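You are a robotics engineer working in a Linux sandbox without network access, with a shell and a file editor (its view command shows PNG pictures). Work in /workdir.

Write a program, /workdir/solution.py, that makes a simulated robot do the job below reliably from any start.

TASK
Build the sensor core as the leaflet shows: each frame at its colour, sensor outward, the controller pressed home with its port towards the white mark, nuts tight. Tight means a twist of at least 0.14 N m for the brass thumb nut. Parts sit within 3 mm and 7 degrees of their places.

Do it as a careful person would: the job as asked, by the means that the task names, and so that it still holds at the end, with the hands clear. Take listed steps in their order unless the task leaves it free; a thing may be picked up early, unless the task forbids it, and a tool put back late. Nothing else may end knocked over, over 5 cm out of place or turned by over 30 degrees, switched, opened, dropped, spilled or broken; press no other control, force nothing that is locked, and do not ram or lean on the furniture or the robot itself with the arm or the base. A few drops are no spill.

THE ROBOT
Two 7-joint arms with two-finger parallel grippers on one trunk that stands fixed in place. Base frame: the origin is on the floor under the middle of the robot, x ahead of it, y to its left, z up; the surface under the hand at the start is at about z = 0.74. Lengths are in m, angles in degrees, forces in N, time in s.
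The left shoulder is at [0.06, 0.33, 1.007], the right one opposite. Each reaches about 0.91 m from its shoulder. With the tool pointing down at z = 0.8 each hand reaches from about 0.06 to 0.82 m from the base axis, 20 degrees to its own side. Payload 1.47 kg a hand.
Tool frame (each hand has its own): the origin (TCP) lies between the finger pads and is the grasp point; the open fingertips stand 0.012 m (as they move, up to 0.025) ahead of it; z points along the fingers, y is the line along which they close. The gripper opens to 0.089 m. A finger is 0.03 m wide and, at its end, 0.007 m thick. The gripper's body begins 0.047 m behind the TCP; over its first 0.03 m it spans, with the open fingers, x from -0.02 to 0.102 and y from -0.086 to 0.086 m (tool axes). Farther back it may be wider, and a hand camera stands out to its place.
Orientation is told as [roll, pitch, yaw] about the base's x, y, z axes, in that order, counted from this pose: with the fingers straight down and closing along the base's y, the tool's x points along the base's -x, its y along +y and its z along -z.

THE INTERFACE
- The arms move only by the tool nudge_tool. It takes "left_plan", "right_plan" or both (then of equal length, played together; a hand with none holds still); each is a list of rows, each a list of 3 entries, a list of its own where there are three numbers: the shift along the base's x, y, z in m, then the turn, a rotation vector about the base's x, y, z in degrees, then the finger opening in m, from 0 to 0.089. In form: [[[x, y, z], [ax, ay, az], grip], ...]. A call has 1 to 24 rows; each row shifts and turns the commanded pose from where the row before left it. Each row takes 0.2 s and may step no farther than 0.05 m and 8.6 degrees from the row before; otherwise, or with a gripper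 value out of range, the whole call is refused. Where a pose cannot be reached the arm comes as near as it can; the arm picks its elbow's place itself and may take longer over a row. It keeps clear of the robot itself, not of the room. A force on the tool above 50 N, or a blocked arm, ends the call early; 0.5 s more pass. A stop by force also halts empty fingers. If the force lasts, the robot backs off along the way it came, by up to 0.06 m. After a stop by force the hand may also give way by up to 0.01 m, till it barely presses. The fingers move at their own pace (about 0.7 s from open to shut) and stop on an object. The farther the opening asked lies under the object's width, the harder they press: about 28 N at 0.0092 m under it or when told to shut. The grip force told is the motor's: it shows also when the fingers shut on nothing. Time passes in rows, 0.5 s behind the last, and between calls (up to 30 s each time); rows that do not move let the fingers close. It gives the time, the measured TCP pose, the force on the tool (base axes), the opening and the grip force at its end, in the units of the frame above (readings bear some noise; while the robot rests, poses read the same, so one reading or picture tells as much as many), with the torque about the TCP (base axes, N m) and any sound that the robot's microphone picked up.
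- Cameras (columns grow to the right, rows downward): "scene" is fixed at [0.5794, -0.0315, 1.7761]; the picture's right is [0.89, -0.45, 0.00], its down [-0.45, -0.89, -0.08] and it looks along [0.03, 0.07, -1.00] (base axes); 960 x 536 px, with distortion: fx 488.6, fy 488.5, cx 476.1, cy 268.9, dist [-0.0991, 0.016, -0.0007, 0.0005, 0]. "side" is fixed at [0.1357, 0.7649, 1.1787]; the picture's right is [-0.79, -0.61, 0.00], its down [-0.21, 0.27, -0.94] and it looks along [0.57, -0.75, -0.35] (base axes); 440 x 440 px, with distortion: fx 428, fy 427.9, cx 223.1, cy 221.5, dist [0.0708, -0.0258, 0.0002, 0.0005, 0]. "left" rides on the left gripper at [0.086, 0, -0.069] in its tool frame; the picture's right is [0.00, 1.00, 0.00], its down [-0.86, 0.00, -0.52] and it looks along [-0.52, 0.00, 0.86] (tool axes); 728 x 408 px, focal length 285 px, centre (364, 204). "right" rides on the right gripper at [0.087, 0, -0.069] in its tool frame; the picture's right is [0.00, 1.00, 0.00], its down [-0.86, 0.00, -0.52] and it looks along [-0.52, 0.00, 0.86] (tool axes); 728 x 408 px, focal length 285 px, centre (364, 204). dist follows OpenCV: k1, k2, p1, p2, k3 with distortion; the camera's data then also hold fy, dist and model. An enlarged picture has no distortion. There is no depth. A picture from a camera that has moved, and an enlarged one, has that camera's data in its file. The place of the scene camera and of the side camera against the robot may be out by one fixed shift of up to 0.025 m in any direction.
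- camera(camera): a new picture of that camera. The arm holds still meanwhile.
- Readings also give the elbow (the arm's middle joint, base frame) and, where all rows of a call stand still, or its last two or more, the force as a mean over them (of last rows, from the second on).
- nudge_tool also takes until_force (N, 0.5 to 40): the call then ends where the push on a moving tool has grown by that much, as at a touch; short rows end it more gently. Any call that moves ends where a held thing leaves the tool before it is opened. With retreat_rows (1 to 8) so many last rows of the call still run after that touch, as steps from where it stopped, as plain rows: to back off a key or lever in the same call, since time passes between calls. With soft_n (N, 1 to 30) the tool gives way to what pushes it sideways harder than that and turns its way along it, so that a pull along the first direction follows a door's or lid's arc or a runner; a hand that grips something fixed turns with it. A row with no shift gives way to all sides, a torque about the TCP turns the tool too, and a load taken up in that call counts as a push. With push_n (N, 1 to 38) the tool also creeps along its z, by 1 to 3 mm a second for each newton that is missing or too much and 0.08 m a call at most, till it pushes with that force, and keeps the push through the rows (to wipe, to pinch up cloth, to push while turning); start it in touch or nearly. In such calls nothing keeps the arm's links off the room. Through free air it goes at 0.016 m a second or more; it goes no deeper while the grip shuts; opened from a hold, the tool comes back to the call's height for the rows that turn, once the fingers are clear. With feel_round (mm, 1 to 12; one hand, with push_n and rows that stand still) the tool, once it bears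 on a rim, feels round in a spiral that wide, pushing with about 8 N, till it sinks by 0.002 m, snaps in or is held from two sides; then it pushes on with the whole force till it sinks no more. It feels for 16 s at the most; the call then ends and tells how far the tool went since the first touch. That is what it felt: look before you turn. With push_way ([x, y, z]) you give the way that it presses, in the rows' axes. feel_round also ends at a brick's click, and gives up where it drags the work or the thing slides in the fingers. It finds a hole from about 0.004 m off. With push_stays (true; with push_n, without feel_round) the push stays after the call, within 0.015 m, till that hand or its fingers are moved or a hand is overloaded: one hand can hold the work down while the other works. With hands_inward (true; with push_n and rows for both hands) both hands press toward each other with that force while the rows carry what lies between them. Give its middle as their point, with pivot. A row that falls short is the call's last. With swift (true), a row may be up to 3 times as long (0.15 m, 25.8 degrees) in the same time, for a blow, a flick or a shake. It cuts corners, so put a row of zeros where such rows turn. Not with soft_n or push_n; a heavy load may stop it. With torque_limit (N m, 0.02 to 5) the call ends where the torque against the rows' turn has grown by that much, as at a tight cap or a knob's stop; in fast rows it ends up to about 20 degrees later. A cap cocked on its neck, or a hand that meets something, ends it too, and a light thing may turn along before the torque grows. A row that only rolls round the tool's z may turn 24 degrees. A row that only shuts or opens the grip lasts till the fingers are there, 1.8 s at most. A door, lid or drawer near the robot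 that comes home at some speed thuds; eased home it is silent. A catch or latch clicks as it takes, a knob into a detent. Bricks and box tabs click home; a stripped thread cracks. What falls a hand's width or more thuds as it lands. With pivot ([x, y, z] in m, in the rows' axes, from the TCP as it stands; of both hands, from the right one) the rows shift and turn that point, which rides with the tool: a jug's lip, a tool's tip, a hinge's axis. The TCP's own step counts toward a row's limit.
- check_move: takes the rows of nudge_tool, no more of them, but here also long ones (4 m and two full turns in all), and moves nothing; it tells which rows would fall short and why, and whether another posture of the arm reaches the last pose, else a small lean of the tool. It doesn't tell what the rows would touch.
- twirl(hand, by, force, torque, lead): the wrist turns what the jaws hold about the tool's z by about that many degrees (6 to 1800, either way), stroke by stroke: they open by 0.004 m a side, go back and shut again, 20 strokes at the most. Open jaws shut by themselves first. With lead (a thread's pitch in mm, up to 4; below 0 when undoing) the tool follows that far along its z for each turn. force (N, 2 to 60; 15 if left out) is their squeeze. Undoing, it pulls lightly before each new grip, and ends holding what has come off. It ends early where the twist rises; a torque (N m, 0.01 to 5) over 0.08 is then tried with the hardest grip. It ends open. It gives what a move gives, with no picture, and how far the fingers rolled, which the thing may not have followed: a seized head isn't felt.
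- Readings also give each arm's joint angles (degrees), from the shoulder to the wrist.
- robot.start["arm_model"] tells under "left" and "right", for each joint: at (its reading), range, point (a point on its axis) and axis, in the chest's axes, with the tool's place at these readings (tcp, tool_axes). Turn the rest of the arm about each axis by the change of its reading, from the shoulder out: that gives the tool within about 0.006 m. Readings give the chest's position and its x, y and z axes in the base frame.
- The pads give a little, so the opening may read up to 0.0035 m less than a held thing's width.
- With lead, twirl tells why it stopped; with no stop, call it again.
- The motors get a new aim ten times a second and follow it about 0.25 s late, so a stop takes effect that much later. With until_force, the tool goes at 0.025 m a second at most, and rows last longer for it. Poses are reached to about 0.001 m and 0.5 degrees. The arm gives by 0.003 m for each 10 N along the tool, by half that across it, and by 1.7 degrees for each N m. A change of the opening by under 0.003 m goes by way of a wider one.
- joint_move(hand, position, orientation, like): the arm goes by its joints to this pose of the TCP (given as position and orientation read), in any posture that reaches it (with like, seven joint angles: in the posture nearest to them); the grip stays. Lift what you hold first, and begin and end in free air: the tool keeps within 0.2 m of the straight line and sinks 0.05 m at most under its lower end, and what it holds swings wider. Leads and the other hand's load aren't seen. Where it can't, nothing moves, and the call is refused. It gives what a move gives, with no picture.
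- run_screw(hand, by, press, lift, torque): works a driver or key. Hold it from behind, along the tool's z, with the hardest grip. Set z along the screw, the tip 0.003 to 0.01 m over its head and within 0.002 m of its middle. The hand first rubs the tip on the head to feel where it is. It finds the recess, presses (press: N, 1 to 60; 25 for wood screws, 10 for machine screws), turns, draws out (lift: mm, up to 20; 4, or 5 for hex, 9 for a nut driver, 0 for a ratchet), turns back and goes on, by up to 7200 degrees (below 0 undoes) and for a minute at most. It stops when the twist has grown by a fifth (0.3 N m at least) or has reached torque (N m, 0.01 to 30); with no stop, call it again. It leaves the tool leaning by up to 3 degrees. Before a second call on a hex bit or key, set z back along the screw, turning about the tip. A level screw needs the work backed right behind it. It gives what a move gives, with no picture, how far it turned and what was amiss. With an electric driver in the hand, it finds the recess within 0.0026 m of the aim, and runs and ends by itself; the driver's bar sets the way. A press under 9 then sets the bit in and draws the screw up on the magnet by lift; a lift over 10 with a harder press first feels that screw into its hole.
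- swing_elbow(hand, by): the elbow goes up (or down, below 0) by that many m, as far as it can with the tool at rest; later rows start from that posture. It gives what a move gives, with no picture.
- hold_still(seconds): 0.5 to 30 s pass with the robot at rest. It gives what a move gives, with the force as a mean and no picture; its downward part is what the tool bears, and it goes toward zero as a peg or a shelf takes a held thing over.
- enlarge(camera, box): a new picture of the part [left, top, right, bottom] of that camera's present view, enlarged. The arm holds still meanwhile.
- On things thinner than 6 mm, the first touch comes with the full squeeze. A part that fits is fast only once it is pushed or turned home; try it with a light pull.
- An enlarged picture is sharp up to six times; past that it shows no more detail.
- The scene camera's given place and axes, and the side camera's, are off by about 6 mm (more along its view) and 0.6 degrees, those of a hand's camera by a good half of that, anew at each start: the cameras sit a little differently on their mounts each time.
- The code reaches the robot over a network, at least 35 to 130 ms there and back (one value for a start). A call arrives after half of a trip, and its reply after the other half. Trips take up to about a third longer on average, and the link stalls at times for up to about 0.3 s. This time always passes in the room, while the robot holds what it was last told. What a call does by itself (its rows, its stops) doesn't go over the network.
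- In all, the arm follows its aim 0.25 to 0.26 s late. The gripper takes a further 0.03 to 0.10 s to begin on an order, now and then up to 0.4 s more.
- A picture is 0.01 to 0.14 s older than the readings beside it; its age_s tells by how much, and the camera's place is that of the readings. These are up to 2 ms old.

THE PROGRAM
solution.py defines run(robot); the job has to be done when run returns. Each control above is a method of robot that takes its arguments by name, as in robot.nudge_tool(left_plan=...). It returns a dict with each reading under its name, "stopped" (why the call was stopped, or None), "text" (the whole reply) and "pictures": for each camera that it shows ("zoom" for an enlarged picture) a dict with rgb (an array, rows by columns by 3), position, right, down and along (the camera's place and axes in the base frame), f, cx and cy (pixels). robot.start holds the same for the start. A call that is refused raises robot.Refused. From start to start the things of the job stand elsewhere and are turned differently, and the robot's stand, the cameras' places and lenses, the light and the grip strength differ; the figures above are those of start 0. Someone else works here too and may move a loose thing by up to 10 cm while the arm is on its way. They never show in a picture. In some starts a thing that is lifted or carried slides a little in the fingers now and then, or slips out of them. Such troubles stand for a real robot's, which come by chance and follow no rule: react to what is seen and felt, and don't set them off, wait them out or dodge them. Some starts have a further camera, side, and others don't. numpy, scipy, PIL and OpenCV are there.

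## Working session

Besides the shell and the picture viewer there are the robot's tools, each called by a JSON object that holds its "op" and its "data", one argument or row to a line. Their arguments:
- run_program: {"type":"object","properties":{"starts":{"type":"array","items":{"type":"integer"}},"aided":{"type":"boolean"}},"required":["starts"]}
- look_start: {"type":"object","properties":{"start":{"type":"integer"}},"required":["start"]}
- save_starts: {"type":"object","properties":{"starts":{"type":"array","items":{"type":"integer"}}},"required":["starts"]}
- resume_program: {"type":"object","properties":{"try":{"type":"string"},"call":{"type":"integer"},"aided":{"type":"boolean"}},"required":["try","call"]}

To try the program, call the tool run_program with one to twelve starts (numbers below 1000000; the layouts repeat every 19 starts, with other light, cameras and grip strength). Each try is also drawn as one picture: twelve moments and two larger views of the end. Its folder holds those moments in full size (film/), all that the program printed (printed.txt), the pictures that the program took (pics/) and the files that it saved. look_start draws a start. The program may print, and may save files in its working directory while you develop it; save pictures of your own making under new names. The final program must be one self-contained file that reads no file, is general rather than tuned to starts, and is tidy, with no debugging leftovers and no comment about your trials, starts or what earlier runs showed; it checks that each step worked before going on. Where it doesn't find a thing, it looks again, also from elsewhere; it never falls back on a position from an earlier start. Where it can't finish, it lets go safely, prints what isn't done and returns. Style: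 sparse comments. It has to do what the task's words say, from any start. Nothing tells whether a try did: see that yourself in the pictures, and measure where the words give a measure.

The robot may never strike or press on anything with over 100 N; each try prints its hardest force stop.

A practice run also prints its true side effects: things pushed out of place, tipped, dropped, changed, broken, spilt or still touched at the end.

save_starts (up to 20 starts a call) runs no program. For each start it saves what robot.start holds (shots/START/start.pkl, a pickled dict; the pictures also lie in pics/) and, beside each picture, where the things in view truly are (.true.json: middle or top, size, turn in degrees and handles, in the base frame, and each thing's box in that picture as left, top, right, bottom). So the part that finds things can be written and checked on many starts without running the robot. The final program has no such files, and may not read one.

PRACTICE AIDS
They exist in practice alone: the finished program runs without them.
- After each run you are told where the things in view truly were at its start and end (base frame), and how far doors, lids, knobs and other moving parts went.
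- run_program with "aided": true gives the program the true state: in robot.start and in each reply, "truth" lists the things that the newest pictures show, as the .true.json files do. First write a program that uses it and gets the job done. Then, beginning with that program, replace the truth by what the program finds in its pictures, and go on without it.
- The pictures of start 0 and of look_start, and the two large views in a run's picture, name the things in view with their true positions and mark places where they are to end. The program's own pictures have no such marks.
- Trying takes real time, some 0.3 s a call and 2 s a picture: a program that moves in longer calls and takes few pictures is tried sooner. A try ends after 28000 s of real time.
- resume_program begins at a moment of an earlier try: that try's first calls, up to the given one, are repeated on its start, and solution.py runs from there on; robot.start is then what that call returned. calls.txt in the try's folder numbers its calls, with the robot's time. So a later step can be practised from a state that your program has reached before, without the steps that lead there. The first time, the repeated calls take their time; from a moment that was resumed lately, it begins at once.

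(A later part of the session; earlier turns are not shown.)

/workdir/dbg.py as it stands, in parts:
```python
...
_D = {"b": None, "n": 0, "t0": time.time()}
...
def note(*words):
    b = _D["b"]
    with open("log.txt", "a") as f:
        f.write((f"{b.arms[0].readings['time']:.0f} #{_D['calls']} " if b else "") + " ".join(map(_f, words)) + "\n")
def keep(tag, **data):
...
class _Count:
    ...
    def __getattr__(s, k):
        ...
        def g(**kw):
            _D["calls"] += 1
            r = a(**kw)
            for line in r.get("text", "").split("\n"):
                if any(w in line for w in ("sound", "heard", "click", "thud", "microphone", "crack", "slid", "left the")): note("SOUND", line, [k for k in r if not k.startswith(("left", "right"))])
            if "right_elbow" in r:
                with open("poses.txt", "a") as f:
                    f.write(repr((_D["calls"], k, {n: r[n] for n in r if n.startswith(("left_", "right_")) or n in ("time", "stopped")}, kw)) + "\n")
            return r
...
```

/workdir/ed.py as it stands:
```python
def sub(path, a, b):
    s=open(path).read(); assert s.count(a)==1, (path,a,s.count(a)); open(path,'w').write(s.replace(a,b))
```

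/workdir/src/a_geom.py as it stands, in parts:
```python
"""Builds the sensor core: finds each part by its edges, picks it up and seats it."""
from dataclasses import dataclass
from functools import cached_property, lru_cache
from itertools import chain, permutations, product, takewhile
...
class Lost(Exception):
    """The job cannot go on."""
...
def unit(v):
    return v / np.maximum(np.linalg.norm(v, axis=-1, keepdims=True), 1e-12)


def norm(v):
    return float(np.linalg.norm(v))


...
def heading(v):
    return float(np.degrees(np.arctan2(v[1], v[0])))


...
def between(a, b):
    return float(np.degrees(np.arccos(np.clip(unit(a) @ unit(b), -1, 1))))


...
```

```bash
cd /workdir && python3 - <<'EOF'
from ed import sub
sub('src/a_geom.py','''    return float(np.degrees(np.arccos(np.clip(unit(a) @ unit(b), -1, 1))))''','''    return math.degrees(math.acos(max(-1, min(1, a @ b / (norm(a) * norm(b))))))''')
sub('src/a_geom.py','''    return float(np.linalg.norm(v))''','''    return math.sqrt(np.vdot(v, v))''')
sub('src/a_geom.py','''    return float(np.degrees(np.arctan2(v[1], v[0])))''','''    return math.degrees(math.atan2(v[1], v[0]))''')
sub('src/a_geom.py','''from dataclasses import dataclass
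''','''import math
from dataclasses import dataclass
''')
sub('dbg.py','''            _D["calls"] += 1
''','''            _D["calls"] += 1
            if time.time() - _D["t0"] > _D.get("limit", 6300):
                _D["limit"] = 1e9
                raise Lost("out of real time")
''')
sub('dbg.py','''#{_D['calls']} " if b''','''#{_D['calls']} " + (f"[real {time.time() - _D['t0']:.0f} cpu {time.process_time():.0f}] " if str(words[0]).startswith("====") else "") if b''')
EOF
./mk; python3 fake.py 14 16; cat src/c_vision.py
```

```text
14 t=1606 calls=362 swings=138 room=3 j7=151 sag=0 near=0.16 cpu=14 bas:l*(0,0) bat:l mot:l dec:r30 con:l25*(15,0) con:r pos:l pos:r pos:r pos:r blu:l gre:l red:l yel:l top:l nut:l nut:r nut:l
16 t=1718 calls=342 swings=133 room=25 j7=149 sag=0 near=0.13 cpu=11 bat:r mot:r dec:r con:r pos:r pos:r pos:r pos:r blu:l gre:l red:r yel:l top:l nut:r nut:r nut:r nut:r

# ---------------------------------------------------------------- seeing

# hue, its spread, and the depths of colour at which it begins to count and counts in full
HUES = {"red": (28, 22, 0.2, 0.45), "orange": (49, 18, 0.12, 0.3), "yellow": (75, 18, 0.22, 0.45),
        "brass": (81, 23, 0.16, 0.33), "beige": (69, 40, 0.035, 0.075), "green": (160, 47, 0.12, 0.3),
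        "blue": (-113, 45, 0.1, 0.3)}


def sample(image, u):
    u = np.ascontiguousarray(u - 0.5, np.float32)
    return cv2.remap(image, u.reshape(-1, u.shape[-2], 2), None, cv2.INTER_LINEAR,
                     borderMode=cv2.BORDER_REPLICATE).reshape(*u.shape[:-1], -1)


def tones(rgb):
    """Lightness and two colour opponents on a log scale, so that shade leaves the colours be."""
    r, g, b = np.moveaxis(np.log(rgb.astype(np.float32) + 16), -1, 0)
    return np.stack([(r + g + b) / 3, r - g, (r + g) / 2 - b], -1)


def ramp(x, low, high):
    return np.clip((x - low) / (high - low), 0, 1)


def likeness(colour, tone, grey):
    """From 0 to 1: how well the tones go by that name, where the table has that grey."""
    light, a, b = np.moveaxis(tone - grey, -1, 0)
    depth = np.hypot(a, b)
    if colour == "dark":
        return ramp(-light, 0.5, 0.95) * ramp(-depth, -0.8, -0.55)
    if colour == "vivid":
        return ramp(depth, 0.14, 0.3)
    hue, width, low, high = HUES[colour]
    like = ramp(depth, low, high) * np.exp(-(wrap(np.degrees(np.arctan2(b, a)) - hue) / width) ** 4)
    if colour == "beige":
        return like * ramp(-depth, -0.4, -0.25)
    if colour == "brass":
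        glare = ramp(tone[..., 0] + tone[..., 2] / 3, 5.5, 5.56) * ramp(light, 0.05, 0.15)
        return np.maximum(like, 0.85 * glare)
    return like


def slopes(image, blur):
    image = cv2.GaussianBlur(image, (0, 0), blur)
    return [cv2.Sobel(image, cv2.CV_32F, *order, scale=1 / 8) for order in ((1, 0), (0, 1))]


class View:
    """A picture with its camera's pose; hiders are the shapes known to stand in the way."""

    def __init__(self, picture, camera, hiders=()):
        self.rgb, self.f = picture["rgb"], picture["f"]
        self.centre = np.array([picture["cx"], picture["cy"]])
        self.size = np.array(self.rgb.shape[1::-1])
        self.camera, self.hiders, self.levels = camera, list(hiders), {}

    @property
    def eye(self):
        return self.camera[:3, 3]

    @cached_property
    def tones(self):
        return tones(self.rgb)

    @cached_property
    def slopes(self):
        return slopes(self.tones, 0.9)

    def project(self, points):
        local = (points - self.eye) @ self.camera[:3, :3]
        return self.centre + self.f * local[..., :2] / np.maximum(local[..., 2:], 1e-3)

    def inside(self, u, border=4):
        return ((u > border) & (u < self.size - border)).all(-1)

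    @cached_property
    def grey(self):
        line = np.linspace(0, 1, 40)
        u = self.project(np.array([[0.3 + 0.5 * a, b - 0.5, TABLE] for a in line for b in line]))
        if self.inside(u).sum() < 200:
            u = np.array(list(product(line, line))) * self.size
        tone = sample(self.tones, u[self.inside(u)][None])[0]
        return np.median(tone[tone[:, 0] >= np.percentile(tone[:, 0], 25)], 0)

    def colours(self, shape, T, hiders=()):
        """For each of the shape's colour marks in sight: whether it should show, and how well it does."""
        points = apply(T, np.array([p for _, p in shape.marks]))
        u = self.project(points)
        seen = self.inside(u)
        for other, where in [(shape, T), *self.hiders, *hiders]:
            seen &= ~other.hides(apply(inv(where), points), apply(inv(where), self.eye), 0)
        tone = sample(self.tones, u[None] + np.array([[-0.7, -0.7], [0.7, 0.7]])[:, None]).mean(0)
        return [(" " not in name, likeness(name.split()[-1], t, self.grey))
                for (name, _), t, ok in zip(shape.marks, tone, seen) if ok]

    def outline(self, shape, T, hiders=(), most=700):
        """Visible edge points, their pixels and normals, and the pixels' motion per metre."""
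        points, along = shape.seen(T, self.eye, [*self.hiders, *hiders], most)
        u = self.project(points)
        keep = self.inside(u)
        points, along, u = points[keep], along[keep], u[keep]
        motion = np.stack([self.project(points + e * 1e-5) - u for e in np.eye(3)], -1) * 1e5
        tangent = unit(np.einsum("nij,nj->ni", motion, along))
        return points, u, np.c_[-tangent[:, 1], tangent[:, 0]], motion

    def match(self, shape, T, reach, hiders=()):
        """For each edge point: its place, its normal, the offset to the picture's edge and a weight."""
        points, u, normal, motion = self.outline(shape, T, hiders)
        if len(points) < 3:
            return np.zeros((0, 3)), np.zeros((0, 3)), np.zeros(0), np.zeros(0)
        pull = np.einsum("ni,nij->nj", normal, motion)
        scale = np.linalg.norm(pull, axis=1)
        span = max(reach * np.median(scale), 1.5)
        steps = np.arange(-np.ceil(span) - 1, np.ceil(span) + 1.1, 0.5)
        tangent = np.c_[normal[:, 1], -normal[:, 0]]
        spots = (u[:, None, None] + steps[:, None] * normal[:, None, None]
                 + np.array([-1.5, 0, 1.5])[:, None, None] * tangent[:, None, None])
        across = sum(sample(g, spots).mean(1) * normal[:, k, None, None] for k, g in enumerate(self.slopes))
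        aside = sum(sample(g, spots[:, 1]) * tangent[:, k, None, None] for k, g in enumerate(self.slopes))
        strength = np.linalg.norm(across, axis=-1)
        left, here, right = strength[:, :-2], strength[:, 1:-1], strength[:, 2:]
        peak = (here >= left) & (here > right) & (here > 1.7 * np.linalg.norm(aside, axis=-1)[:, 1:-1])
        merit = peak * np.sqrt(here) * np.exp(-(steps[1:-1] / span) ** 2)
        pick = np.arange(len(u)), merit.argmax(1)
        bend = np.minimum(left[pick] - 2 * here[pick] + right[pick], -1e-9)
        offset = steps[1:-1][pick[1]] + 0.25 * np.clip((left[pick] - right[pick]) / bend, -1, 1)
        weight = peak[pick] * here[pick] ** 2 / (here[pick] ** 2 + 0.025 ** 2)
        return points, pull / scale[:, None], offset / scale, weight

    def grain(self, shrink):
        """Edge directions as doubled angles, in a picture made smaller."""
        shrink = 1.25 ** max(0, round(np.log(shrink) / np.log(1.25)))
        if shrink not in self.levels:
            small = cv2.resize(self.tones, None, fx=1 / shrink, fy=1 / shrink, interpolation=cv2.INTER_AREA)
            gx, gy = slopes(small, 0.7)
            xx, xy, yy = (gx * gx).sum(-1), (gx * gy).sum(-1), (gy * gy).sum(-1)
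            field = np.stack([xx - yy, 2 * xy], -1) / (xx + yy + 0.04 ** 2)[..., None]
            self.levels[shrink] = cv2.GaussianBlur(field, (0, 0), 0.6)
        return self.levels[shrink], shrink


def sweep(shape, poses, views, shifts, step, hiders=(), keep=4):
    """The best few of all the poses under all the shifts, with their scores."""
    scores = np.zeros((len(poses), len(shifts)))
    for k, T in enumerate(poses):
        count = 0
        for view in views:
            points, u, normal, motion = view.outline(shape, T, hiders, 220)
            if len(points) < 3:
                continue
            field, shrink = view.grain(0.8 * step * view.f / norm(apply(T, shape.middle) - view.eye))
            spots = (u + (shifts @ motion.reshape(-1, 3).T).reshape(len(shifts), -1, 2)) / shrink
            doubled = np.c_[normal[:, 0] ** 2 - normal[:, 1] ** 2, 2 * normal[:, 0] * normal[:, 1]]
            scores[k] += sample(field, spots).reshape(len(shifts), -1) @ doubled.ravel()
            count += len(points)
        scores[k] /= count + 10
    found = []
    for index in np.argsort(-scores, axis=None)[:60 * keep]:
        k, j = divmod(index, len(shifts))
        T = shifted(poses[k], shifts[j])
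        if all(np.abs(apply(T, shape.corners) - apply(other, shape.corners)).max() > 3 * step for _, other in found):
            found.append((scores[k, j], T))
            if len(found) == keep:
                break
    return found


def tint(shape, T, views, hiders=()):
    """Near 1 where the colours are as they should be, near 0 where they are not."""
    marks = np.array([m for view in views for m in view.colours(shape, T, hiders)], float).reshape(-1, 2)
    wanted, like = marks.T
    return (wanted @ like) / (wanted.sum() + 0.3) - ((1 - wanted) @ like) / ((1 - wanted).sum() + 1)


def spots(shape, rest, headings, view, centre, span, keep, step=0.003):
    """The poses within span of the centre at which the picture's colours suit the shape best."""
    border = int((shape.radius + 0.03) / step)
    nx, ny = (np.asarray(span) / step * np.ones(2)).astype(int)
    x, y = np.meshgrid(*(c + np.arange(-n - border, n + border + 1) * step for c, n in zip(centre, (nx, ny))),
                       indexing="ij")
    blurred = cv2.GaussianBlur(view.tones, (0, 0), 0.3 * step * view.f / (view.eye[2] - TABLE))

    @lru_cache
    def plan_view(colour, level):
        u = view.project(np.stack([x, y, np.full_like(x, TABLE + level * step)], -1))
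        return (likeness(colour, sample(blurred, u), view.grey) * view.inside(u)).astype(np.float32)

    marks = [(name, apply(rest, p)) for name, p in shape.marks
             if not shape.hides(p[None], apply(inv(rest), 10 * EZ), 0)[0] or " " not in name]
    wanted = np.array([" " not in name for name, _ in marks])
    weights = np.where(wanted, 1 / wanted.sum(), -1 / max(1, (~wanted).sum()))
    scores = np.zeros((len(headings), 2 * nx + 1, 2 * ny + 1), np.float32)
    for score, angle in zip(scores, headings):
        R = rz(angle)
        for (name, point), weight in zip(marks, weights):
            i, j, level = np.round(R @ point / step).astype(int) + (border, border, 0)
            score += weight * plan_view(name.split()[-1], level)[i:i + 2 * nx + 1, j:j + 2 * ny + 1]
    best, found = scores.max(0), []
    while len(found) < keep and best.max() > 0.15:
        i, j = np.unravel_index(best.argmax(), best.shape)
        place = x[i + border, j + border], y[i + border, j + border], TABLE
        found.append((best[i, j], pose(rz(headings[scores[:, i, j].argmax()]), place) @ rest))
        best[max(0, i - 5):i + 6, max(0, j - 5):j + 6] = 0
    return found


def stitched(pictures, camera):
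    """One view out of several enlargements from the same place."""
    f = np.median([p["f"] for p in pictures])
    boxes = [(np.array([[0, 0], p["rgb"].shape[1::-1]]) - (p["cx"], p["cy"])) * f / p["f"] for p in pictures]
    low = np.min(boxes, (0, 1))
    size = tuple((np.max(boxes, (0, 1)) - low).astype(int))
    whole = np.zeros((*size[::-1], 3), np.uint8) + np.median(pictures[0]["rgb"], (0, 1)).astype(np.uint8)
    for p, box in sorted(zip(pictures, boxes), key=lambda pair: pair[0]["f"]):
        scale = f / p["f"]
        warp = np.c_[np.eye(2) * scale, box[0] - low + (scale - 1) / 2]
        cv2.warpAffine(p["rgb"], warp, size, whole, borderMode=cv2.BORDER_TRANSPARENT)
    return View({"rgb": whole, "f": f, "cx": -low[0], "cy": -low[1]}, camera)


def grid(span, step, first=EX, second=EY):
    line = np.arange(-round(span / step), round(span / step) + 1) * step
    return np.array([a * first + b * second for a in line for b in line if np.hypot(a, b) <= span * 1.1])


def robust_solve(J, offset, weight, reach, stiffness, drift):
    """One weighted least-squares step, held back by a prior from which the estimate is `drift` away."""
    x = np.zeros(J.shape[1])
    for _ in range(5):
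        w = weight / (1 + ((offset - J @ x) / max(0.35 * reach, 0.12 * MM)) ** 2) / (0.5 * MM) ** 2
        x = np.linalg.solve((J.T * w) @ J + np.diag(stiffness), (J.T * w) @ offset - stiffness * drift)
    return x


def twist_rows(points, normals, about, axes):
    return np.c_[normals @ axes, np.radians(np.cross(points - about, normals)) @ axes]


def twisted(T, x, about, axes):
    return shifted(turned(T, axes @ x[3:], about), axes @ x[:3])


def agreement(shape, T, views, hiders=()):
    """The share of the shape's visible edges that the pictures show where they should be."""
    hits = count = 0
    for view in views:
        _, _, offset, weight = view.match(shape, T, 0.5 * MM, hiders)
        pixel = norm(apply(T, shape.middle) - view.eye) / view.f
        hits += (weight * np.exp(-(offset / max(0.4 * MM, 1.3 * pixel)) ** 2)).sum()
        count += len(weight)
    return hits / (count + 5)


def fit(shape, T, views, play, axes=np.eye(3), about=None, hiders=(), reaches=(1.6, 1.0, 0.6, 0.4)):
    """Pulls a pose onto the pictures' edges; play is its spread in mm and degrees along the axes."""
    about = apply(T, shape.middle) if about is None else about
    stiffness = 1 / (np.array(play, float) * [MM, MM, MM, 1, 1, 1]) ** 2
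    x, now = np.zeros(6), T
    for reach in np.array(reaches) * MM:
        points, normals, offset, weight = map(np.concatenate, zip(*(v.match(shape, now, reach, hiders) for v in views)))
        J = twist_rows(points, normals, about + axes @ x[:3], axes)
        x = x + robust_solve(J, offset, weight, reach, stiffness, x)
        now = twisted(T, x, about, axes)
    return agreement(shape, now, views, hiders), now


def sighting(shape, T, view):
    """Matches for a level thing that one picture shows up to 25 mm from where it was expected."""
    middle = apply(T, shape.middle)
    poses = [turned(T, EZ * angle, middle) for angle in (-3, 0, 3)]
    found = sweep(shape, poses, [view], grid(0.025, 0.002), 0.002, keep=3)
    _, there = max((fit(shape, P, [view], (5, 5, 5, 1, 1, 5)) for _, P in found), key=lambda f: f[0])
    points = np.repeat(apply(T, shape.corners), 2, 0)
    normals = unit(np.cross(points - view.eye, np.tile(view.camera[:3, :2].T, (len(shape.corners), 1))))
    offset = ((apply(there @ inv(T), points) - points) * normals).sum(1)
    return points, normals, offset, np.ones(len(offset))


def calibrate(shape, T, views):
    """Finds the hand camera's offset on its mount from several views of one level thing."""
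    stiffness = 1 / np.array([0.02, 0.02, 2e-5, 0.003, 0.003, 10, 0.005, 0.005, 0.005, 0.6, 0.6, 0.6]) ** 2
    given, about = [v.camera for v in views], apply(T, shape.middle)
    x, now = np.zeros(12), T
    for reach in np.array([6, 2.5, 1.5, 1.0, 0.6, 0.4, 0.4]) * MM:
        rows = []
        for view in views:
            points, normals, offset, weight = sighting(shape, T, view) if now is T else view.match(shape, now, reach)
            rows.append(np.c_[twist_rows(points, normals, about, np.eye(3)),
                              -twist_rows(points, normals, view.eye, view.camera[:3, :3]), offset, weight])
        rows = np.vstack(rows)
        x = x + robust_solve(rows[:, :12], rows[:, 12], rows[:, 13], reach, stiffness, x)
        now, mount = twisted(T, x[:6], about, np.eye(3)), pose(rot(x[9:]), x[6:9])
        for view, camera in zip(views, given):
            view.camera = camera @ mount
    return mount, now
```

```bash
cd /workdir && ./mk && (nohup top -b -d 120 -n 70 -w 160 2>&1 | grep --line-buffered -A7 '^top' > v/top.txt &) ; (nohup sh -c 'for i in $(seq 60); do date; ps -eo pcpu,rss,etime,args --sort=-pcpu | head -4 | cut -c1-150; sleep 120; done' > v/ps.txt 2>&1 &); echo ok
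```

```text
ok
```

{"op": "run_program", "data": {
  "starts": [0,1,2,4,6,7,8,9,12,14,15,16]
}}

```text
start 0: the program ran to its end; ended at 2490 s after 1331 calls; force stops 0; side effects: none; picture: runs/018_start0/film.png
truly, at the start (base frame, m): core base middle [0.623, 0.12, 0.793], turned -177.0 degrees; yellow sensor frame middle [0.586, 0.371, 0.786], turned 11.0 degrees; red sensor frame middle [0.594, 0.328, 0.786], turned 11.0 degrees; green sensor frame middle [0.603, 0.285, 0.786], turned 11.0 degrees; blue sensor frame middle [0.611, 0.241, 0.786], turned 11.0 degrees; black corner post middle [0.661, -0.103, 0.79], turned -90.0 degrees; black corner post middle [0.661, -0.151, 0.79], turned -90.0 degrees; black corner post middle [0.661, -0.199, 0.79], turned -90.0 degrees; black corner post middle [0.661, -0.247, 0.79], turned -90.0 degrees; orange battery pack middle [0.654, -0.01, 0.748], turned -163.0 degrees; drive motor middle [0.766, 0.435, 0.753], turned 158.0 degrees; green deck board middle [0.772, -0.171, 0.755], turned -90.0 degrees; top frame middle [0.778, 0.292, 0.755], turned 82.0 degrees; brass thumb nut middle [0.422, -0.032, 0.746], turned 149.0 degrees; brass thumb nut middle [0.469, -0.079, 0.746], turned -30.0 degrees; brass thumb nut middle [0.578, -0.23, 0.75], turned 151.0 degrees
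truly, at the end (base frame, m): core base middle [0.51, 0.082, 0.793], turned -175.0 degrees; yellow sensor frame middle [0.461, 0.078, 0.79], turned -85.0 degrees; red sensor frame middle [0.506, 0.131, 0.79], turned -175.0 degrees; green sensor frame middle [0.515, 0.033, 0.79], turned 5.0 degrees; blue sensor frame middle [0.555, 0.086, 0.79], turned -85.0 degrees; black corner post middle [0.468, 0.031, 0.79], turned -82.0 degrees; black corner post middle [0.561, 0.039, 0.79], turned 6.0 degrees; black corner post middle [0.553, 0.133, 0.79], turned 4.0 degrees; black corner post middle [0.459, 0.124, 0.79], turned 5.0 degrees; orange battery pack middle [0.509, 0.1, 0.756], turned -175.0 degrees; drive motor middle [0.512, 0.062, 0.761], turned 5.0 degrees; green deck board middle [0.51, 0.082, 0.785], turned -175.0 degrees; top frame middle [0.51, 0.082, 0.847], turned 95.0 degrees; brass thumb nut middle [0.553, 0.133, 0.841], turned 3.0 degrees; brass thumb nut middle [0.561, 0.039, 0.841], turned -151.0 degrees; brass thumb nut middle [0.459, 0.124, 0.841], turned -87.0 degrees
Trying again: the post slipped out of the fingers.
Trying again: the blue frame does not go in.
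Trying again: the blue frame does not go in.
Trying again: the blue frame does not go in.
Trying again: the blue frame does not go in.
Trying again: the nut slipped out of the fingers.
The sensor core is built.

start 1: the program ran to its end; ended at 2250 s after 1115 calls; force stops 0; side effects: none; picture: runs/018_start1/film.png
truly, at the start (base frame, m): core base middle [0.59, -0.11, 0.793], turned -79.0 degrees; yellow sensor frame middle [0.422, 0.211, 0.786], turned 26.0 degrees; red sensor frame middle [0.442, 0.172, 0.786], turned 26.0 degrees; green sensor frame middle [0.461, 0.132, 0.786], turned 26.0 degrees; blue sensor frame middle [0.481, 0.093, 0.786], turned 26.0 degrees; black corner post middle [0.46, -0.167, 0.79], turned -98.0 degrees; black corner post middle [0.453, -0.215, 0.79], turned -98.0 degrees; black corner post middle [0.447, -0.262, 0.79], turned -98.0 degrees; black corner post middle [0.44, -0.31, 0.79], turned -98.0 degrees; orange battery pack middle [0.422, -0.02, 0.748], turned 81.0 degrees; drive motor middle [0.618, 0.012, 0.753], turned -180.0 degrees; green deck board middle [0.704, -0.345, 0.755], turned -94.0 degrees; top frame middle [0.62, 0.199, 0.755], turned 85.0 degrees; brass thumb nut middle [0.408, -0.16, 0.754], turned -98.0 degrees; brass thumb nut middle [0.611, -0.218, 0.746], turned -55.0 degrees; brass thumb nut middle [0.395, -0.255, 0.754], turned -98.0 degrees
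truly, at the end (base frame, m): core base middle [0.529, -0.058, 0.793], turned -36.0 degrees; yellow sensor frame middle [0.57, -0.087, 0.79], turned 54.0 degrees; red sensor frame middle [0.501, -0.097, 0.79], turned -36.0 degrees; green sensor frame middle [0.559, -0.018, 0.79], turned 144.0 degrees; blue sensor frame middle [0.49, -0.029, 0.79], turned -126.0 degrees; black corner post middle [0.595, -0.048, 0.79], turned 144.0 degrees; black corner post middle [0.519, 0.008, 0.79], turned -124.0 degrees; black corner post middle [0.464, -0.068, 0.79], turned -127.0 degrees; black corner post middle [0.54, -0.123, 0.79], turned -128.0 degrees; orange battery pack middle [0.518, -0.073, 0.756], turned -36.0 degrees; drive motor middle [0.541, -0.043, 0.761], turned 144.0 degrees; green deck board middle [0.529, -0.058, 0.785], turned -36.0 degrees; top frame middle [0.529, -0.058, 0.847], turned 54.0 degrees; brass thumb nut middle [0.464, -0.068, 0.841], turned 173.0 degrees; brass thumb nut middle [0.54, -0.123, 0.841], turned 24.0 degrees; brass thumb nut middle [0.595, -0.048, 0.841], turned 43.0 degrees
Trying again: the battery does not go in.
Trying again: the post slipped out of the fingers.
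Trying again: the green frame is nowhere to be seen.
Trying again: the nut is not tight.
The sensor core is built.

start 2: the program ran to its end; ended at 2790 s after 1266 calls; force stops 0; side effects: none; picture: runs/018_start2/film.png
truly, at the start (base frame, m): core base middle [0.541, 0.1, 0.793], turned -38.0 degrees; yellow sensor frame middle [0.496, 0.357, 0.786], turned -1.0 degrees; red sensor frame middle [0.495, 0.313, 0.786], turned -1.0 degrees; green sensor frame middle [0.494, 0.269, 0.786], turned -1.0 degrees; blue sensor frame middle [0.493, 0.225, 0.786], turned -1.0 degrees; black corner post middle [0.61, -0.098, 0.79], turned -89.0 degrees; black corner post middle [0.611, -0.146, 0.79], turned -89.0 degrees; black corner post middle [0.612, -0.194, 0.79], turned -89.0 degrees; black corner post middle [0.613, -0.242, 0.79], turned -89.0 degrees; orange battery pack middle [0.736, 0.08, 0.748], turned -20.0 degrees; drive motor middle [0.708, -0.085, 0.753], turned -171.0 degrees; green deck board middle [0.739, -0.168, 0.755], turned -62.0 degrees; top frame middle [0.732, 0.359, 0.755], turned 79.0 degrees; brass thumb nut middle [0.473, -0.061, 0.746], turned 61.0 degrees; brass thumb nut middle [0.512, -0.176, 0.746], turned -66.0 degrees; brass thumb nut middle [0.493, -0.241, 0.746], turned -93.0 degrees
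truly, at the end (base frame, m): core base middle [0.518, 0.068, 0.793], turned -65.0 degrees; yellow sensor frame middle [0.54, 0.023, 0.79], turned 25.0 degrees; red sensor frame middle [0.473, 0.047, 0.79], turned -65.0 degrees; green sensor frame middle [0.563, 0.09, 0.79], turned 115.0 degrees; blue sensor frame middle [0.497, 0.113, 0.79], turned -155.0 degrees; black corner post middle [0.581, 0.046, 0.79], turned -65.0 degrees; black corner post middle [0.541, 0.131, 0.79], turned -155.0 degrees; black corner post middle [0.456, 0.091, 0.79], turned -156.0 degrees; black corner post middle [0.496, 0.006, 0.79], turned -155.0 degrees; orange battery pack middle [0.501, 0.06, 0.756], turned -65.0 degrees; drive motor middle [0.536, 0.077, 0.761], turned -65.0 degrees; green deck board middle [0.518, 0.068, 0.785], turned -65.0 degrees; top frame middle [0.518, 0.068, 0.847], turned 115.0 degrees; brass thumb nut middle [0.456, 0.091, 0.841], turned 148.0 degrees; brass thumb nut middle [0.42, -0.04, 0.746], turned 31.0 degrees; brass thumb nut middle [0.581, 0.046, 0.841], turned -91.0 degrees
Trying again: the nut is not tight.
Trying again: the nut is not tight.
Trying again: the nut missed its rod.
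Trying again: the nut missed its rod.
Trying again: the nut missed its rod.
Trying again: the nut missed its rod.
Trying again: the nut missed its rod.
Trying again: the nut missed its rod.
Trying again: the nut is not tight.
Trying again: the nut missed its rod.
Stopped: trying again did not help.
Not done: nut

start 4: the program ran to its end; ended at 1944 s after 924 calls; force stops 0; side effects: none; picture: runs/018_start4/film.png
truly, at the start (base frame, m): core base middle [0.484, 0.067, 0.793], turned -154.0 degrees; yellow sensor frame middle [0.586, 0.351, 0.786], turned -28.0 degrees; red sensor frame middle [0.565, 0.312, 0.786], turned -28.0 degrees; green sensor frame middle [0.544, 0.274, 0.786], turned -28.0 degrees; blue sensor frame middle [0.523, 0.235, 0.786], turned -28.0 degrees; black corner post middle [0.619, -0.077, 0.79], turned -89.0 degrees; black corner post middle [0.621, -0.125, 0.79], turned -89.0 degrees; black corner post middle [0.622, -0.173, 0.79], turned -89.0 degrees; black corner post middle [0.623, -0.221, 0.79], turned -89.0 degrees; orange battery pack middle [0.697, -0.28, 0.748], turned -177.0 degrees; drive motor middle [0.695, 0.213, 0.753], turned 177.0 degrees; green deck board middle [0.755, -0.1, 0.755], turned -62.0 degrees; top frame middle [0.724, 0.31, 0.755], turned -96.0 degrees; brass thumb nut middle [0.413, -0.105, 0.746], turned -119.0 degrees; brass thumb nut middle [0.471, -0.197, 0.746], turned -129.0 degrees; brass thumb nut middle [0.539, -0.184, 0.75], turned 34.0 degrees
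truly, at the end (base frame, m): core base middle [0.484, 0.066, 0.793], turned -153.0 degrees; yellow sensor frame middle [0.439, 0.044, 0.79], turned -64.0 degrees; red sensor frame middle [0.462, 0.11, 0.79], turned -154.0 degrees; green sensor frame middle [0.506, 0.022, 0.79], turned 27.0 degrees; blue sensor frame middle [0.528, 0.089, 0.79], turned 116.0 degrees; black corner post middle [0.463, 0.002, 0.79], turned -153.0 degrees; black corner post middle [0.547, 0.045, 0.79], turned -152.0 degrees; black corner post middle [0.505, 0.129, 0.79], turned -151.0 degrees; black corner post middle [0.421, 0.087, 0.79], turned -63.0 degrees; orange battery pack middle [0.476, 0.083, 0.756], turned -153.0 degrees; drive motor middle [0.493, 0.048, 0.761], turned -153.0 degrees; green deck board middle [0.484, 0.066, 0.785], turned -153.0 degrees; top frame middle [0.484, 0.067, 0.847], turned 117.0 degrees; brass thumb nut middle [0.463, 0.003, 0.841], turned -95.0 degrees; brass thumb nut middle [0.547, 0.045, 0.841], turned -58.0 degrees; brass thumb nut middle [0.421, 0.087, 0.841], turned -168.0 degrees
Trying again: the fingers did not close on the nut.
The sensor core is built.

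start 6: the program ran to its end; ended at 2133 s after 974 calls; force stops 0; side effects: none; picture: runs/018_start6/film.png
truly, at the start (base frame, m): core base middle [0.616, -0.027, 0.793], turned 97.0 degrees; yellow sensor frame middle [0.435, 0.25, 0.786], turned 35.0 degrees; red sensor frame middle [0.46, 0.214, 0.786], turned 35.0 degrees; green sensor frame middle [0.486, 0.177, 0.786], turned 35.0 degrees; blue sensor frame middle [0.511, 0.141, 0.786], turned 35.0 degrees; black corner post middle [0.631, -0.232, 0.79], turned -93.0 degrees; black corner post middle [0.629, -0.279, 0.79], turned -93.0 degrees; black corner post middle [0.626, -0.327, 0.79], turned -93.0 degrees; black corner post middle [0.624, -0.375, 0.79], turned -93.0 degrees; orange battery pack middle [0.415, -0.008, 0.748], turned 156.0 degrees; drive motor middle [0.655, 0.273, 0.753], turned 161.0 degrees; green deck board middle [0.757, -0.283, 0.755], turned -59.0 degrees; top frame middle [0.729, 0.147, 0.755], turned -94.0 degrees; brass thumb nut middle [0.573, -0.138, 0.746], turned 98.0 degrees; brass thumb nut middle [0.4, -0.16, 0.746], turned 117.0 degrees; brass thumb nut middle [0.574, -0.325, 0.754], turned -93.0 degrees
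truly, at the end (base frame, m): core base middle [0.569, 0.0, 0.793], turned 97.0 degrees; yellow sensor frame middle [0.563, 0.049, 0.79], turned -172.0 degrees; red sensor frame middle [0.618, 0.006, 0.79], turned 97.0 degrees; green sensor frame middle [0.52, -0.006, 0.79], turned -82.0 degrees; blue sensor frame middle [0.575, -0.049, 0.79], turned 8.0 degrees; black corner post middle [0.516, 0.041, 0.79], turned -175.0 degrees; black corner post middle [0.528, -0.052, 0.79], turned -177.0 degrees; black corner post middle [0.621, -0.04, 0.79], turned -174.0 degrees; black corner post middle [0.61, 0.052, 0.79], turned -173.0 degrees; orange battery pack middle [0.588, 0.002, 0.756], turned 98.0 degrees; drive motor middle [0.549, -0.002, 0.761], turned -83.0 degrees; green deck board middle [0.569, 0.0, 0.785], turned 97.0 degrees; top frame middle [0.568, 0.0, 0.847], turned -83.0 degrees; brass thumb nut middle [0.528, -0.052, 0.841], turned -177.0 degrees; brass thumb nut middle [0.516, 0.041, 0.841], turned 28.0 degrees; brass thumb nut middle [0.61, 0.053, 0.841], turned 57.0 degrees
The sensor core is built.

start 7: the program ran to its end; ended at 2177 s after 963 calls; force stops 0; side effects: none; picture: runs/018_start7/film.png
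truly, at the start (base frame, m): core base middle [0.686, 0.015, 0.793], turned -106.0 degrees; yellow sensor frame middle [0.554, 0.268, 0.786], turned 2.0 degrees; red sensor frame middle [0.555, 0.224, 0.786], turned 2.0 degrees; green sensor frame middle [0.556, 0.18, 0.786], turned 2.0 degrees; blue sensor frame middle [0.558, 0.136, 0.786], turned 2.0 degrees; black corner post middle [0.661, -0.203, 0.79], turned -90.0 degrees; black corner post middle [0.661, -0.251, 0.79], turned -90.0 degrees; black corner post middle [0.661, -0.299, 0.79], turned -90.0 degrees; black corner post middle [0.661, -0.347, 0.79], turned -90.0 degrees; orange battery pack middle [0.596, -0.46, 0.748], turned -93.0 degrees; drive motor middle [0.757, -0.17, 0.753], turned 83.0 degrees; green deck board middle [0.817, -0.283, 0.755], turned -68.0 degrees; top frame middle [0.735, 0.246, 0.755], turned -115.0 degrees; brass thumb nut middle [0.565, -0.114, 0.746], turned 7.0 degrees; brass thumb nut middle [0.479, -0.125, 0.746], turned 173.0 degrees; brass thumb nut middle [0.589, -0.258, 0.754], turned -109.0 degrees
truly, at the end (base frame, m): core base middle [0.573, 0.002, 0.793], turned -92.0 degrees; yellow sensor frame middle [0.571, -0.047, 0.79], turned -2.0 degrees; red sensor frame middle [0.523, 0.004, 0.79], turned -91.0 degrees; green sensor frame middle [0.622, 0.002, 0.79], turned 88.0 degrees; blue sensor frame middle [0.575, 0.051, 0.79], turned 179.0 degrees; black corner post middle [0.618, -0.046, 0.79], turned 180.0 degrees; black corner post middle [0.621, 0.048, 0.79], turned -91.0 degrees; black corner post middle [0.527, 0.051, 0.79], turned -4.0 degrees; black corner post middle [0.524, -0.043, 0.79], turned 176.0 degrees; orange battery pack middle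 [0.554, 0.003, 0.756], turned -92.0 degrees; drive motor middle [0.592, 0.002, 0.761], turned 88.0 degrees; green deck board middle [0.573, 0.002, 0.785], turned -92.0 degrees; top frame middle [0.573, 0.002, 0.847], turned -92.0 degrees; brass thumb nut middle [0.527, 0.051, 0.841], turned 54.0 degrees; brass thumb nut middle [0.524, -0.043, 0.841], turned 172.0 degrees; brass thumb nut middle [0.621, 0.048, 0.841], turned -136.0 degrees
Trying again: the nut is not tight.
The sensor core is built.

start 8: the program ran to its end; ended at 2469 s after 1310 calls; force stops 0; side effects: none; picture: runs/018_start8/film.png
truly, at the start (base frame, m): core base middle [0.445, 0.084, 0.793], turned 137.0 degrees; yellow sensor frame middle [0.452, 0.378, 0.786], turned -26.0 degrees; red sensor frame middle [0.433, 0.339, 0.786], turned -26.0 degrees; green sensor frame middle [0.414, 0.299, 0.786], turned -26.0 degrees; blue sensor frame middle [0.394, 0.26, 0.786], turned -26.0 degrees; black corner post middle [0.571, -0.045, 0.79], turned -86.0 degrees; black corner post middle [0.574, -0.093, 0.79], turned -86.0 degrees; black corner post middle [0.577, -0.141, 0.79], turned -86.0 degrees; black corner post middle [0.58, -0.188, 0.79], turned -86.0 degrees; orange battery pack middle [0.717, -0.033, 0.748], turned -39.0 degrees; drive motor middle [0.554, 0.51, 0.753], turned -77.0 degrees; green deck board middle [0.69, -0.139, 0.755], turned -64.0 degrees; top frame middle [0.652, 0.298, 0.755], turned -93.0 degrees; brass thumb nut middle [0.406, -0.115, 0.746], turned 28.0 degrees; brass thumb nut middle [0.392, -0.054, 0.746], turned -27.0 degrees; brass thumb nut middle [0.536, -0.136, 0.754], turned 162.0 degrees
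truly, at the end (base frame, m): core base middle [0.441, 0.083, 0.793], turned 136.0 degrees; yellow sensor frame middle [0.409, 0.114, 0.79], turned 46.0 degrees; red sensor frame middle [0.475, 0.119, 0.79], turned 136.0 degrees; green sensor frame middle [0.407, 0.047, 0.79], turned -44.0 degrees; blue sensor frame middle [0.477, 0.049, 0.79], turned 46.0 degrees; black corner post middle [0.375, 0.081, 0.79], turned -137.0 degrees; black corner post middle [0.442, 0.016, 0.79], turned -41.0 degrees; black corner post middle [0.507, 0.084, 0.79], turned -42.0 degrees; black corner post middle [0.44, 0.149, 0.79], turned -43.0 degrees; orange battery pack middle [0.454, 0.097, 0.756], turned 136.0 degrees; drive motor middle [0.427, 0.069, 0.761], turned 137.0 degrees; green deck board middle [0.441, 0.083, 0.785], turned 136.0 degrees; top frame middle [0.441, 0.083, 0.847], turned -44.0 degrees; brass thumb nut middle [0.375, 0.082, 0.841], turned 145.0 degrees; brass thumb nut middle [0.44, 0.149, 0.841], turned -62.0 degrees; brass thumb nut middle [0.508, 0.084, 0.841], turned -50.0 degrees
Trying again: the battery does not go in.
Trying again: the battery does not go in.
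Trying again: the controller is not in its place.
Trying again: the blue frame keeps shifting in the fingers.
Trying again: the blue frame keeps shifting in the fingers.
Trying again: the blue frame keeps shifting in the fingers.
Trying again: the blue frame keeps shifting in the fingers.
Trying again: the blue frame keeps shifting in the fingers.
Trying again: the blue frame keeps shifting in the fingers.
Trying again: the blue frame keeps shifting in the fingers.
Trying again: the nut slipped out of the fingers.
The sensor core is built.

start 9: the program ran to its end; ended at 1846 s after 1060 calls; force stops 0; side effects: co nut1 is still touched; picture: runs/018_start9/film.png
truly, at the start (base frame, m): core base middle [0.568, 0.082, 0.793], turned 17.0 degrees; yellow sensor frame middle [0.595, 0.348, 0.786], turned -16.0 degrees; red sensor frame middle [0.583, 0.306, 0.786], turned -16.0 degrees; green sensor frame middle [0.57, 0.264, 0.786], turned -16.0 degrees; blue sensor frame middle [0.558, 0.222, 0.786], turned -16.0 degrees; black corner post middle [0.629, -0.147, 0.79], turned -87.0 degrees; black corner post middle [0.632, -0.195, 0.79], turned -87.0 degrees; black corner post middle [0.635, -0.243, 0.79], turned -87.0 degrees; black corner post middle [0.638, -0.291, 0.79], turned -87.0 degrees; orange battery pack middle [0.767, 0.164, 0.748], turned -41.0 degrees; drive motor middle [0.578, 0.471, 0.753], turned 88.0 degrees; green deck board middle [0.716, -0.146, 0.755], turned -86.0 degrees; top frame middle [0.743, 0.345, 0.755], turned 14.0 degrees; brass thumb nut middle [0.683, -0.011, 0.746], turned -148.0 degrees; brass thumb nut middle [0.589, -0.128, 0.754], turned 121.0 degrees; brass thumb nut middle [0.394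, -0.136, 0.746], turned 176.0 degrees
truly, at the end (base frame, m): core base middle [0.52, 0.058, 0.793], turned 28.0 degrees; yellow sensor frame middle [0.564, 0.082, 0.79], turned 118.0 degrees; red sensor frame middle [0.544, 0.015, 0.79], turned 28.0 degrees; green sensor frame middle [0.497, 0.102, 0.79], turned -152.0 degrees; blue sensor frame middle [0.476, 0.035, 0.79], turned -62.0 degrees; black corner post middle [0.54, 0.122, 0.79], turned -152.0 degrees; black corner post middle [0.457, 0.078, 0.79], turned -63.0 degrees; black corner post middle [0.501, -0.005, 0.79], turned -152.0 degrees; black corner post middle [0.584, 0.039, 0.79], turned -61.0 degrees; orange battery pack middle [0.529, 0.041, 0.756], turned 28.0 degrees; drive motor middle [0.512, 0.075, 0.761], turned 31.0 degrees; green deck board middle [0.52, 0.058, 0.785], turned 28.0 degrees; top frame middle [0.52, 0.058, 0.847], turned -62.0 degrees; brass thumb nut middle [0.479, -0.1, 0.746], turned -51.0 degrees; brass thumb nut middle [0.413, -0.013, 0.944], turned -173.0 degrees; brass thumb nut middle [0.457, 0.078, 0.841], turned 52.0 degrees
Trying again: the battery does not go in.
Trying again: the battery does not go in.
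Trying again: the nut is not tight.
Trying again: the nut slipped out of the fingers.
Trying again: the nut is no longer where it was.
Trying again: the base is no longer where it was.
Trying again: the right hand did not get there.
Also, the right hand did not get there.
Trying again: the right hand did not get there.
Trying again: the right hand did not get there.
Also, the right hand did not get there.
Trying again: the right hand did not get there.
Stopped: trying again did not help.
Also, the right hand did not get there.
Not done: nut, nut, nut

start 12: the program ran to its end; ended at 2152 s after 927 calls; force stops 0; side effects: none; picture: runs/018_start12/film.png
truly, at the start (base frame, m): core base middle [0.602, 0.02, 0.793], turned -87.0 degrees; yellow sensor frame middle [0.488, 0.343, 0.786], turned 21.0 degrees; red sensor frame middle [0.504, 0.302, 0.786], turned 21.0 degrees; green sensor frame middle [0.52, 0.261, 0.786], turned 21.0 degrees; blue sensor frame middle [0.536, 0.22, 0.786], turned 21.0 degrees; black corner post middle [0.611, -0.153, 0.79], turned -90.0 degrees; black corner post middle [0.611, -0.201, 0.79], turned -90.0 degrees; black corner post middle [0.611, -0.249, 0.79], turned -90.0 degrees; black corner post middle [0.611, -0.297, 0.79], turned -90.0 degrees; orange battery pack middle [0.466, -0.025, 0.748], turned 172.0 degrees; drive motor middle [0.707, -0.136, 0.753], turned -64.0 degrees; green deck board middle [0.761, -0.231, 0.755], turned -101.0 degrees; top frame middle [0.718, 0.252, 0.755], turned -110.0 degrees; brass thumb nut middle [0.376, -0.091, 0.746], turned 37.0 degrees; brass thumb nut middle [0.529, -0.241, 0.75], turned -128.0 degrees; brass thumb nut middle [0.499, -0.16, 0.746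], turned 59.0 degrees
truly, at the end (base frame, m): core base middle [0.509, 0.109, 0.793], turned -83.0 degrees; yellow sensor frame middle [0.515, 0.061, 0.79], turned 6.0 degrees; red sensor frame middle [0.461, 0.104, 0.79], turned -84.0 degrees; green sensor frame middle [0.557, 0.115, 0.79], turned 97.0 degrees; blue sensor frame middle [0.503, 0.159, 0.79], turned -174.0 degrees; black corner post middle [0.561, 0.068, 0.79], turned -83.0 degrees; black corner post middle [0.55, 0.161, 0.79], turned 6.0 degrees; black corner post middle [0.457, 0.15, 0.79], turned -78.0 degrees; black corner post middle [0.468, 0.058, 0.79], turned -84.0 degrees; orange battery pack middle [0.49, 0.107, 0.756], turned -83.0 degrees; drive motor middle [0.528, 0.111, 0.761], turned -85.0 degrees; green deck board middle [0.509, 0.109, 0.785], turned -83.0 degrees; top frame middle [0.509, 0.109, 0.847], turned 7.0 degrees; brass thumb nut middle [0.376, -0.091, 0.746], turned 37.0 degrees; brass thumb nut middle [0.55, 0.162, 0.841], turned 50.0 degrees; brass thumb nut middle [0.499, -0.16, 0.746], turned 59.0 degrees
Trying again: the nut is not tight.
Trying again: the nut is not tight.
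Trying again: the nut is not tight.
Trying again: the nut slipped out of the fingers.
Trying again: the nut cannot be gripped where it lies.
Trying again: the nut cannot be gripped where it lies.
Trying again: the nut cannot be gripped where it lies.
Trying again: the nut cannot be gripped where it lies.
Stopped: trying again did not help.
Not done: nut, nut, nut

start 14: the program ran to its end; ended at 1897 s after 910 calls; force stops 0; side effects: none; picture: runs/018_start14/film.png
truly, at the start (base frame, m): core base middle [0.5, 0.157, 0.793], turned 50.0 degrees; yellow sensor frame middle [0.594, 0.417, 0.786], turned -32.0 degrees; red sensor frame middle [0.57, 0.38, 0.786], turned -32.0 degrees; green sensor frame middle [0.547, 0.342, 0.786], turned -32.0 degrees; blue sensor frame middle [0.524, 0.305, 0.786], turned -32.0 degrees; black corner post middle [0.617, -0.056, 0.79], turned -81.0 degrees; black corner post middle [0.624, -0.104, 0.79], turned -81.0 degrees; black corner post middle [0.631, -0.151, 0.79], turned -81.0 degrees; black corner post middle [0.638, -0.199, 0.79], turned -81.0 degrees; orange battery pack middle [0.676, 0.092, 0.748], turned 6.0 degrees; drive motor middle [0.753, 0.31, 0.753], turned 165.0 degrees; green deck board middle [0.765, -0.132, 0.755], turned -103.0 degrees; top frame middle [0.741, 0.412, 0.755], turned -89.0 degrees; brass thumb nut middle [0.462, -0.011, 0.746], turned -91.0 degrees; brass thumb nut middle [0.59, -0.139, 0.754], turned 163.0 degrees; brass thumb nut middle [0.434, -0.067, 0.746], turned 88.0 degrees
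truly, at the end (base frame, m): core base middle [0.479, 0.13, 0.793], turned 50.0 degrees; yellow sensor frame middle [0.51, 0.168, 0.79], turned 140.0 degrees; red sensor frame middle [0.517, 0.099, 0.79], turned 49.0 degrees; green sensor frame middle [0.441, 0.162, 0.79], turned -130.0 degrees; blue sensor frame middle [0.447, 0.092, 0.79], turned -40.0 degrees; black corner post middle [0.472, 0.196, 0.79], turned -40.0 degrees; black corner post middle [0.413, 0.124, 0.79], turned 50.0 degrees; black corner post middle [0.485, 0.064, 0.79], turned 56.0 degrees; black corner post middle [0.545, 0.136, 0.79], turned 50.0 degrees; orange battery pack middle [0.493, 0.118, 0.756], turned 50.0 degrees; drive motor middle [0.464, 0.141, 0.761], turned -130.0 degrees; green deck board middle [0.479, 0.13, 0.785], turned 50.0 degrees; top frame middle [0.479, 0.129, 0.847], turned -130.0 degrees; brass thumb nut middle [0.545, 0.136, 0.841], turned -27.0 degrees; brass thumb nut middle [0.413, 0.124, 0.841], turned 175.0 degrees; brass thumb nut middle [0.485, 0.063, 0.841], turned 49.0 degrees
Trying again: the blue frame is no longer where it was.
The sensor core is built.

start 15: the program ran to its end; ended at 2260 s after 984 calls; force stops 0; side effects: none; picture: runs/018_start15/film.png
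truly, at the start (base frame, m): core base middle [0.525, 0.115, 0.793], turned -117.0 degrees; yellow sensor frame middle [0.518, 0.385, 0.786], turned 4.0 degrees; red sensor frame middle [0.521, 0.341, 0.786], turned 4.0 degrees; green sensor frame middle [0.523, 0.297, 0.786], turned 4.0 degrees; blue sensor frame middle [0.526, 0.253, 0.786], turned 4.0 degrees; black corner post middle [0.567, -0.139, 0.79], turned -83.0 degrees; black corner post middle [0.572, -0.187, 0.79], turned -83.0 degrees; black corner post middle [0.578, -0.234, 0.79], turned -83.0 degrees; black corner post middle [0.584, -0.282, 0.79], turned -83.0 degrees; orange battery pack middle [0.344, -0.035, 0.748], turned 4.0 degrees; drive motor middle [0.657, 0.198, 0.753], turned 63.0 degrees; green deck board middle [0.664, -0.164, 0.755], turned -74.0 degrees; top frame middle [0.675, 0.442, 0.755], turned -38.0 degrees; brass thumb nut middle [0.393, 0.086, 0.746], turned -115.0 degrees; brass thumb nut middle [0.516, -0.009, 0.746], turned -112.0 degrees; brass thumb nut middle [0.586, -0.038, 0.746], turned 14.0 degrees
truly, at the end (base frame, m): core base middle [0.49, 0.101, 0.793], turned -89.0 degrees; yellow sensor frame middle [0.492, 0.051, 0.79], turned 1.0 degrees; red sensor frame middle [0.442, 0.1, 0.79], turned -89.0 degrees; green sensor frame middle [0.54, 0.102, 0.79], turned 91.0 degrees; blue sensor frame middle [0.489, 0.15, 0.79], turned -179.0 degrees; black corner post middle [0.538, 0.055, 0.79], turned -88.0 degrees; black corner post middle [0.536, 0.149, 0.79], turned -88.0 degrees; black corner post middle [0.442, 0.147, 0.79], turned -87.0 degrees; black corner post middle [0.444, 0.053, 0.79], turned -91.0 degrees; orange battery pack middle [0.471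, 0.1, 0.756], turned -89.0 degrees; drive motor middle [0.509, 0.101, 0.761], turned 92.0 degrees; green deck board middle [0.49, 0.101, 0.785], turned -89.0 degrees; top frame middle [0.491, 0.101, 0.847], turned -179.0 degrees; brass thumb nut middle [0.444, 0.053, 0.841], turned 1.0 degrees; brass thumb nut middle [0.536, 0.149, 0.841], turned -67.0 degrees; brass thumb nut middle [0.442, 0.147, 0.841], turned 13.0 degrees
Trying again: the nut is not tight.
Trying again: the nut is not tight.
The sensor core is built.

start 16: the program ran to its end; ended at 1151 s after 756 calls; force stops 0; side effects: co yellow is still touched; picture: runs/018_start16/film.png
truly, at the start (base frame, m): core base middle [0.499, -0.086, 0.793], turned 43.0 degrees; yellow sensor frame middle [0.46, 0.21, 0.786], turned 31.0 degrees; red sensor frame middle [0.483, 0.172, 0.786], turned 31.0 degrees; green sensor frame middle [0.506, 0.135, 0.786], turned 31.0 degrees; blue sensor frame middle [0.529, 0.097, 0.786], turned 31.0 degrees; black corner post middle [0.487, -0.254, 0.79], turned -90.0 degrees; black corner post middle [0.488, -0.302, 0.79], turned -90.0 degrees; black corner post middle [0.488, -0.35, 0.79], turned -90.0 degrees; black corner post middle [0.489, -0.398, 0.79], turned -90.0 degrees; orange battery pack middle [0.637, -0.012, 0.748], turned 172.0 degrees; drive motor middle [0.678, -0.163, 0.753], turned 142.0 degrees; green deck board middle [0.685, -0.309, 0.755], turned -96.0 degrees; top frame middle [0.693, 0.239, 0.755], turned 177.0 degrees; brass thumb nut middle [0.58, -0.287, 0.746], turned -108.0 degrees; brass thumb nut middle [0.436, -0.303, 0.754], turned -90.0 degrees; brass thumb nut middle [0.591, -0.337, 0.746],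 turned 36.0 degrees
truly, at the end (base frame, m): core base middle [0.499, -0.086, 0.793], turned 43.0 degrees; yellow sensor frame middle [0.53, -0.054, 1.085], turned -47.0 degrees; red sensor frame middle [0.532, -0.122, 0.79], turned 43.0 degrees; green sensor frame middle [0.469, -0.054, 0.79], turned 42.0 degrees; blue sensor frame middle [0.462, -0.12, 0.79], turned -47.0 degrees; black corner post middle [0.501, -0.02, 0.79], turned -42.0 degrees; black corner post middle [0.432, -0.084, 0.79], turned -49.0 degrees; black corner post middle [0.496, -0.153, 0.79], turned -46.0 degrees; black corner post middle [0.565, -0.089, 0.79], turned 40.0 degrees; orange battery pack middle [0.512, -0.1, 0.756], turned 43.0 degrees; drive motor middle [0.486, -0.072, 0.761], turned 43.0 degrees; green deck board middle [0.498, -0.086, 0.785], turned 43.0 degrees; top frame middle [0.693, 0.239, 0.755], turned 177.0 degrees; brass thumb nut middle [0.58, -0.287, 0.746], turned -108.0 degrees; brass thumb nut middle [0.436, -0.302, 0.754], turned -90.0 degrees; brass thumb nut middle [0.591, -0.337, 0.746], turned 36.0 degrees
Trying again: the red frame is nowhere to be seen.
Trying again: the yellow frame cannot be laid down.
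Trying again: the yellow frame cannot be laid down.
Trying again: the yellow frame cannot be laid down.
Trying again: the yellow frame cannot be laid down.
Trying again: the yellow frame cannot be laid down.
Trying again: the yellow frame cannot be laid down.
Trying again: the yellow frame cannot be laid down.
Trying again: the yellow frame cannot be laid down.
Trying again: the yellow frame cannot be laid down.
Stopped: trying again did not help.
Also, the yellow frame cannot be laid down.
Not done: yellow frame, top frame, nut, nut, nut, nut
```

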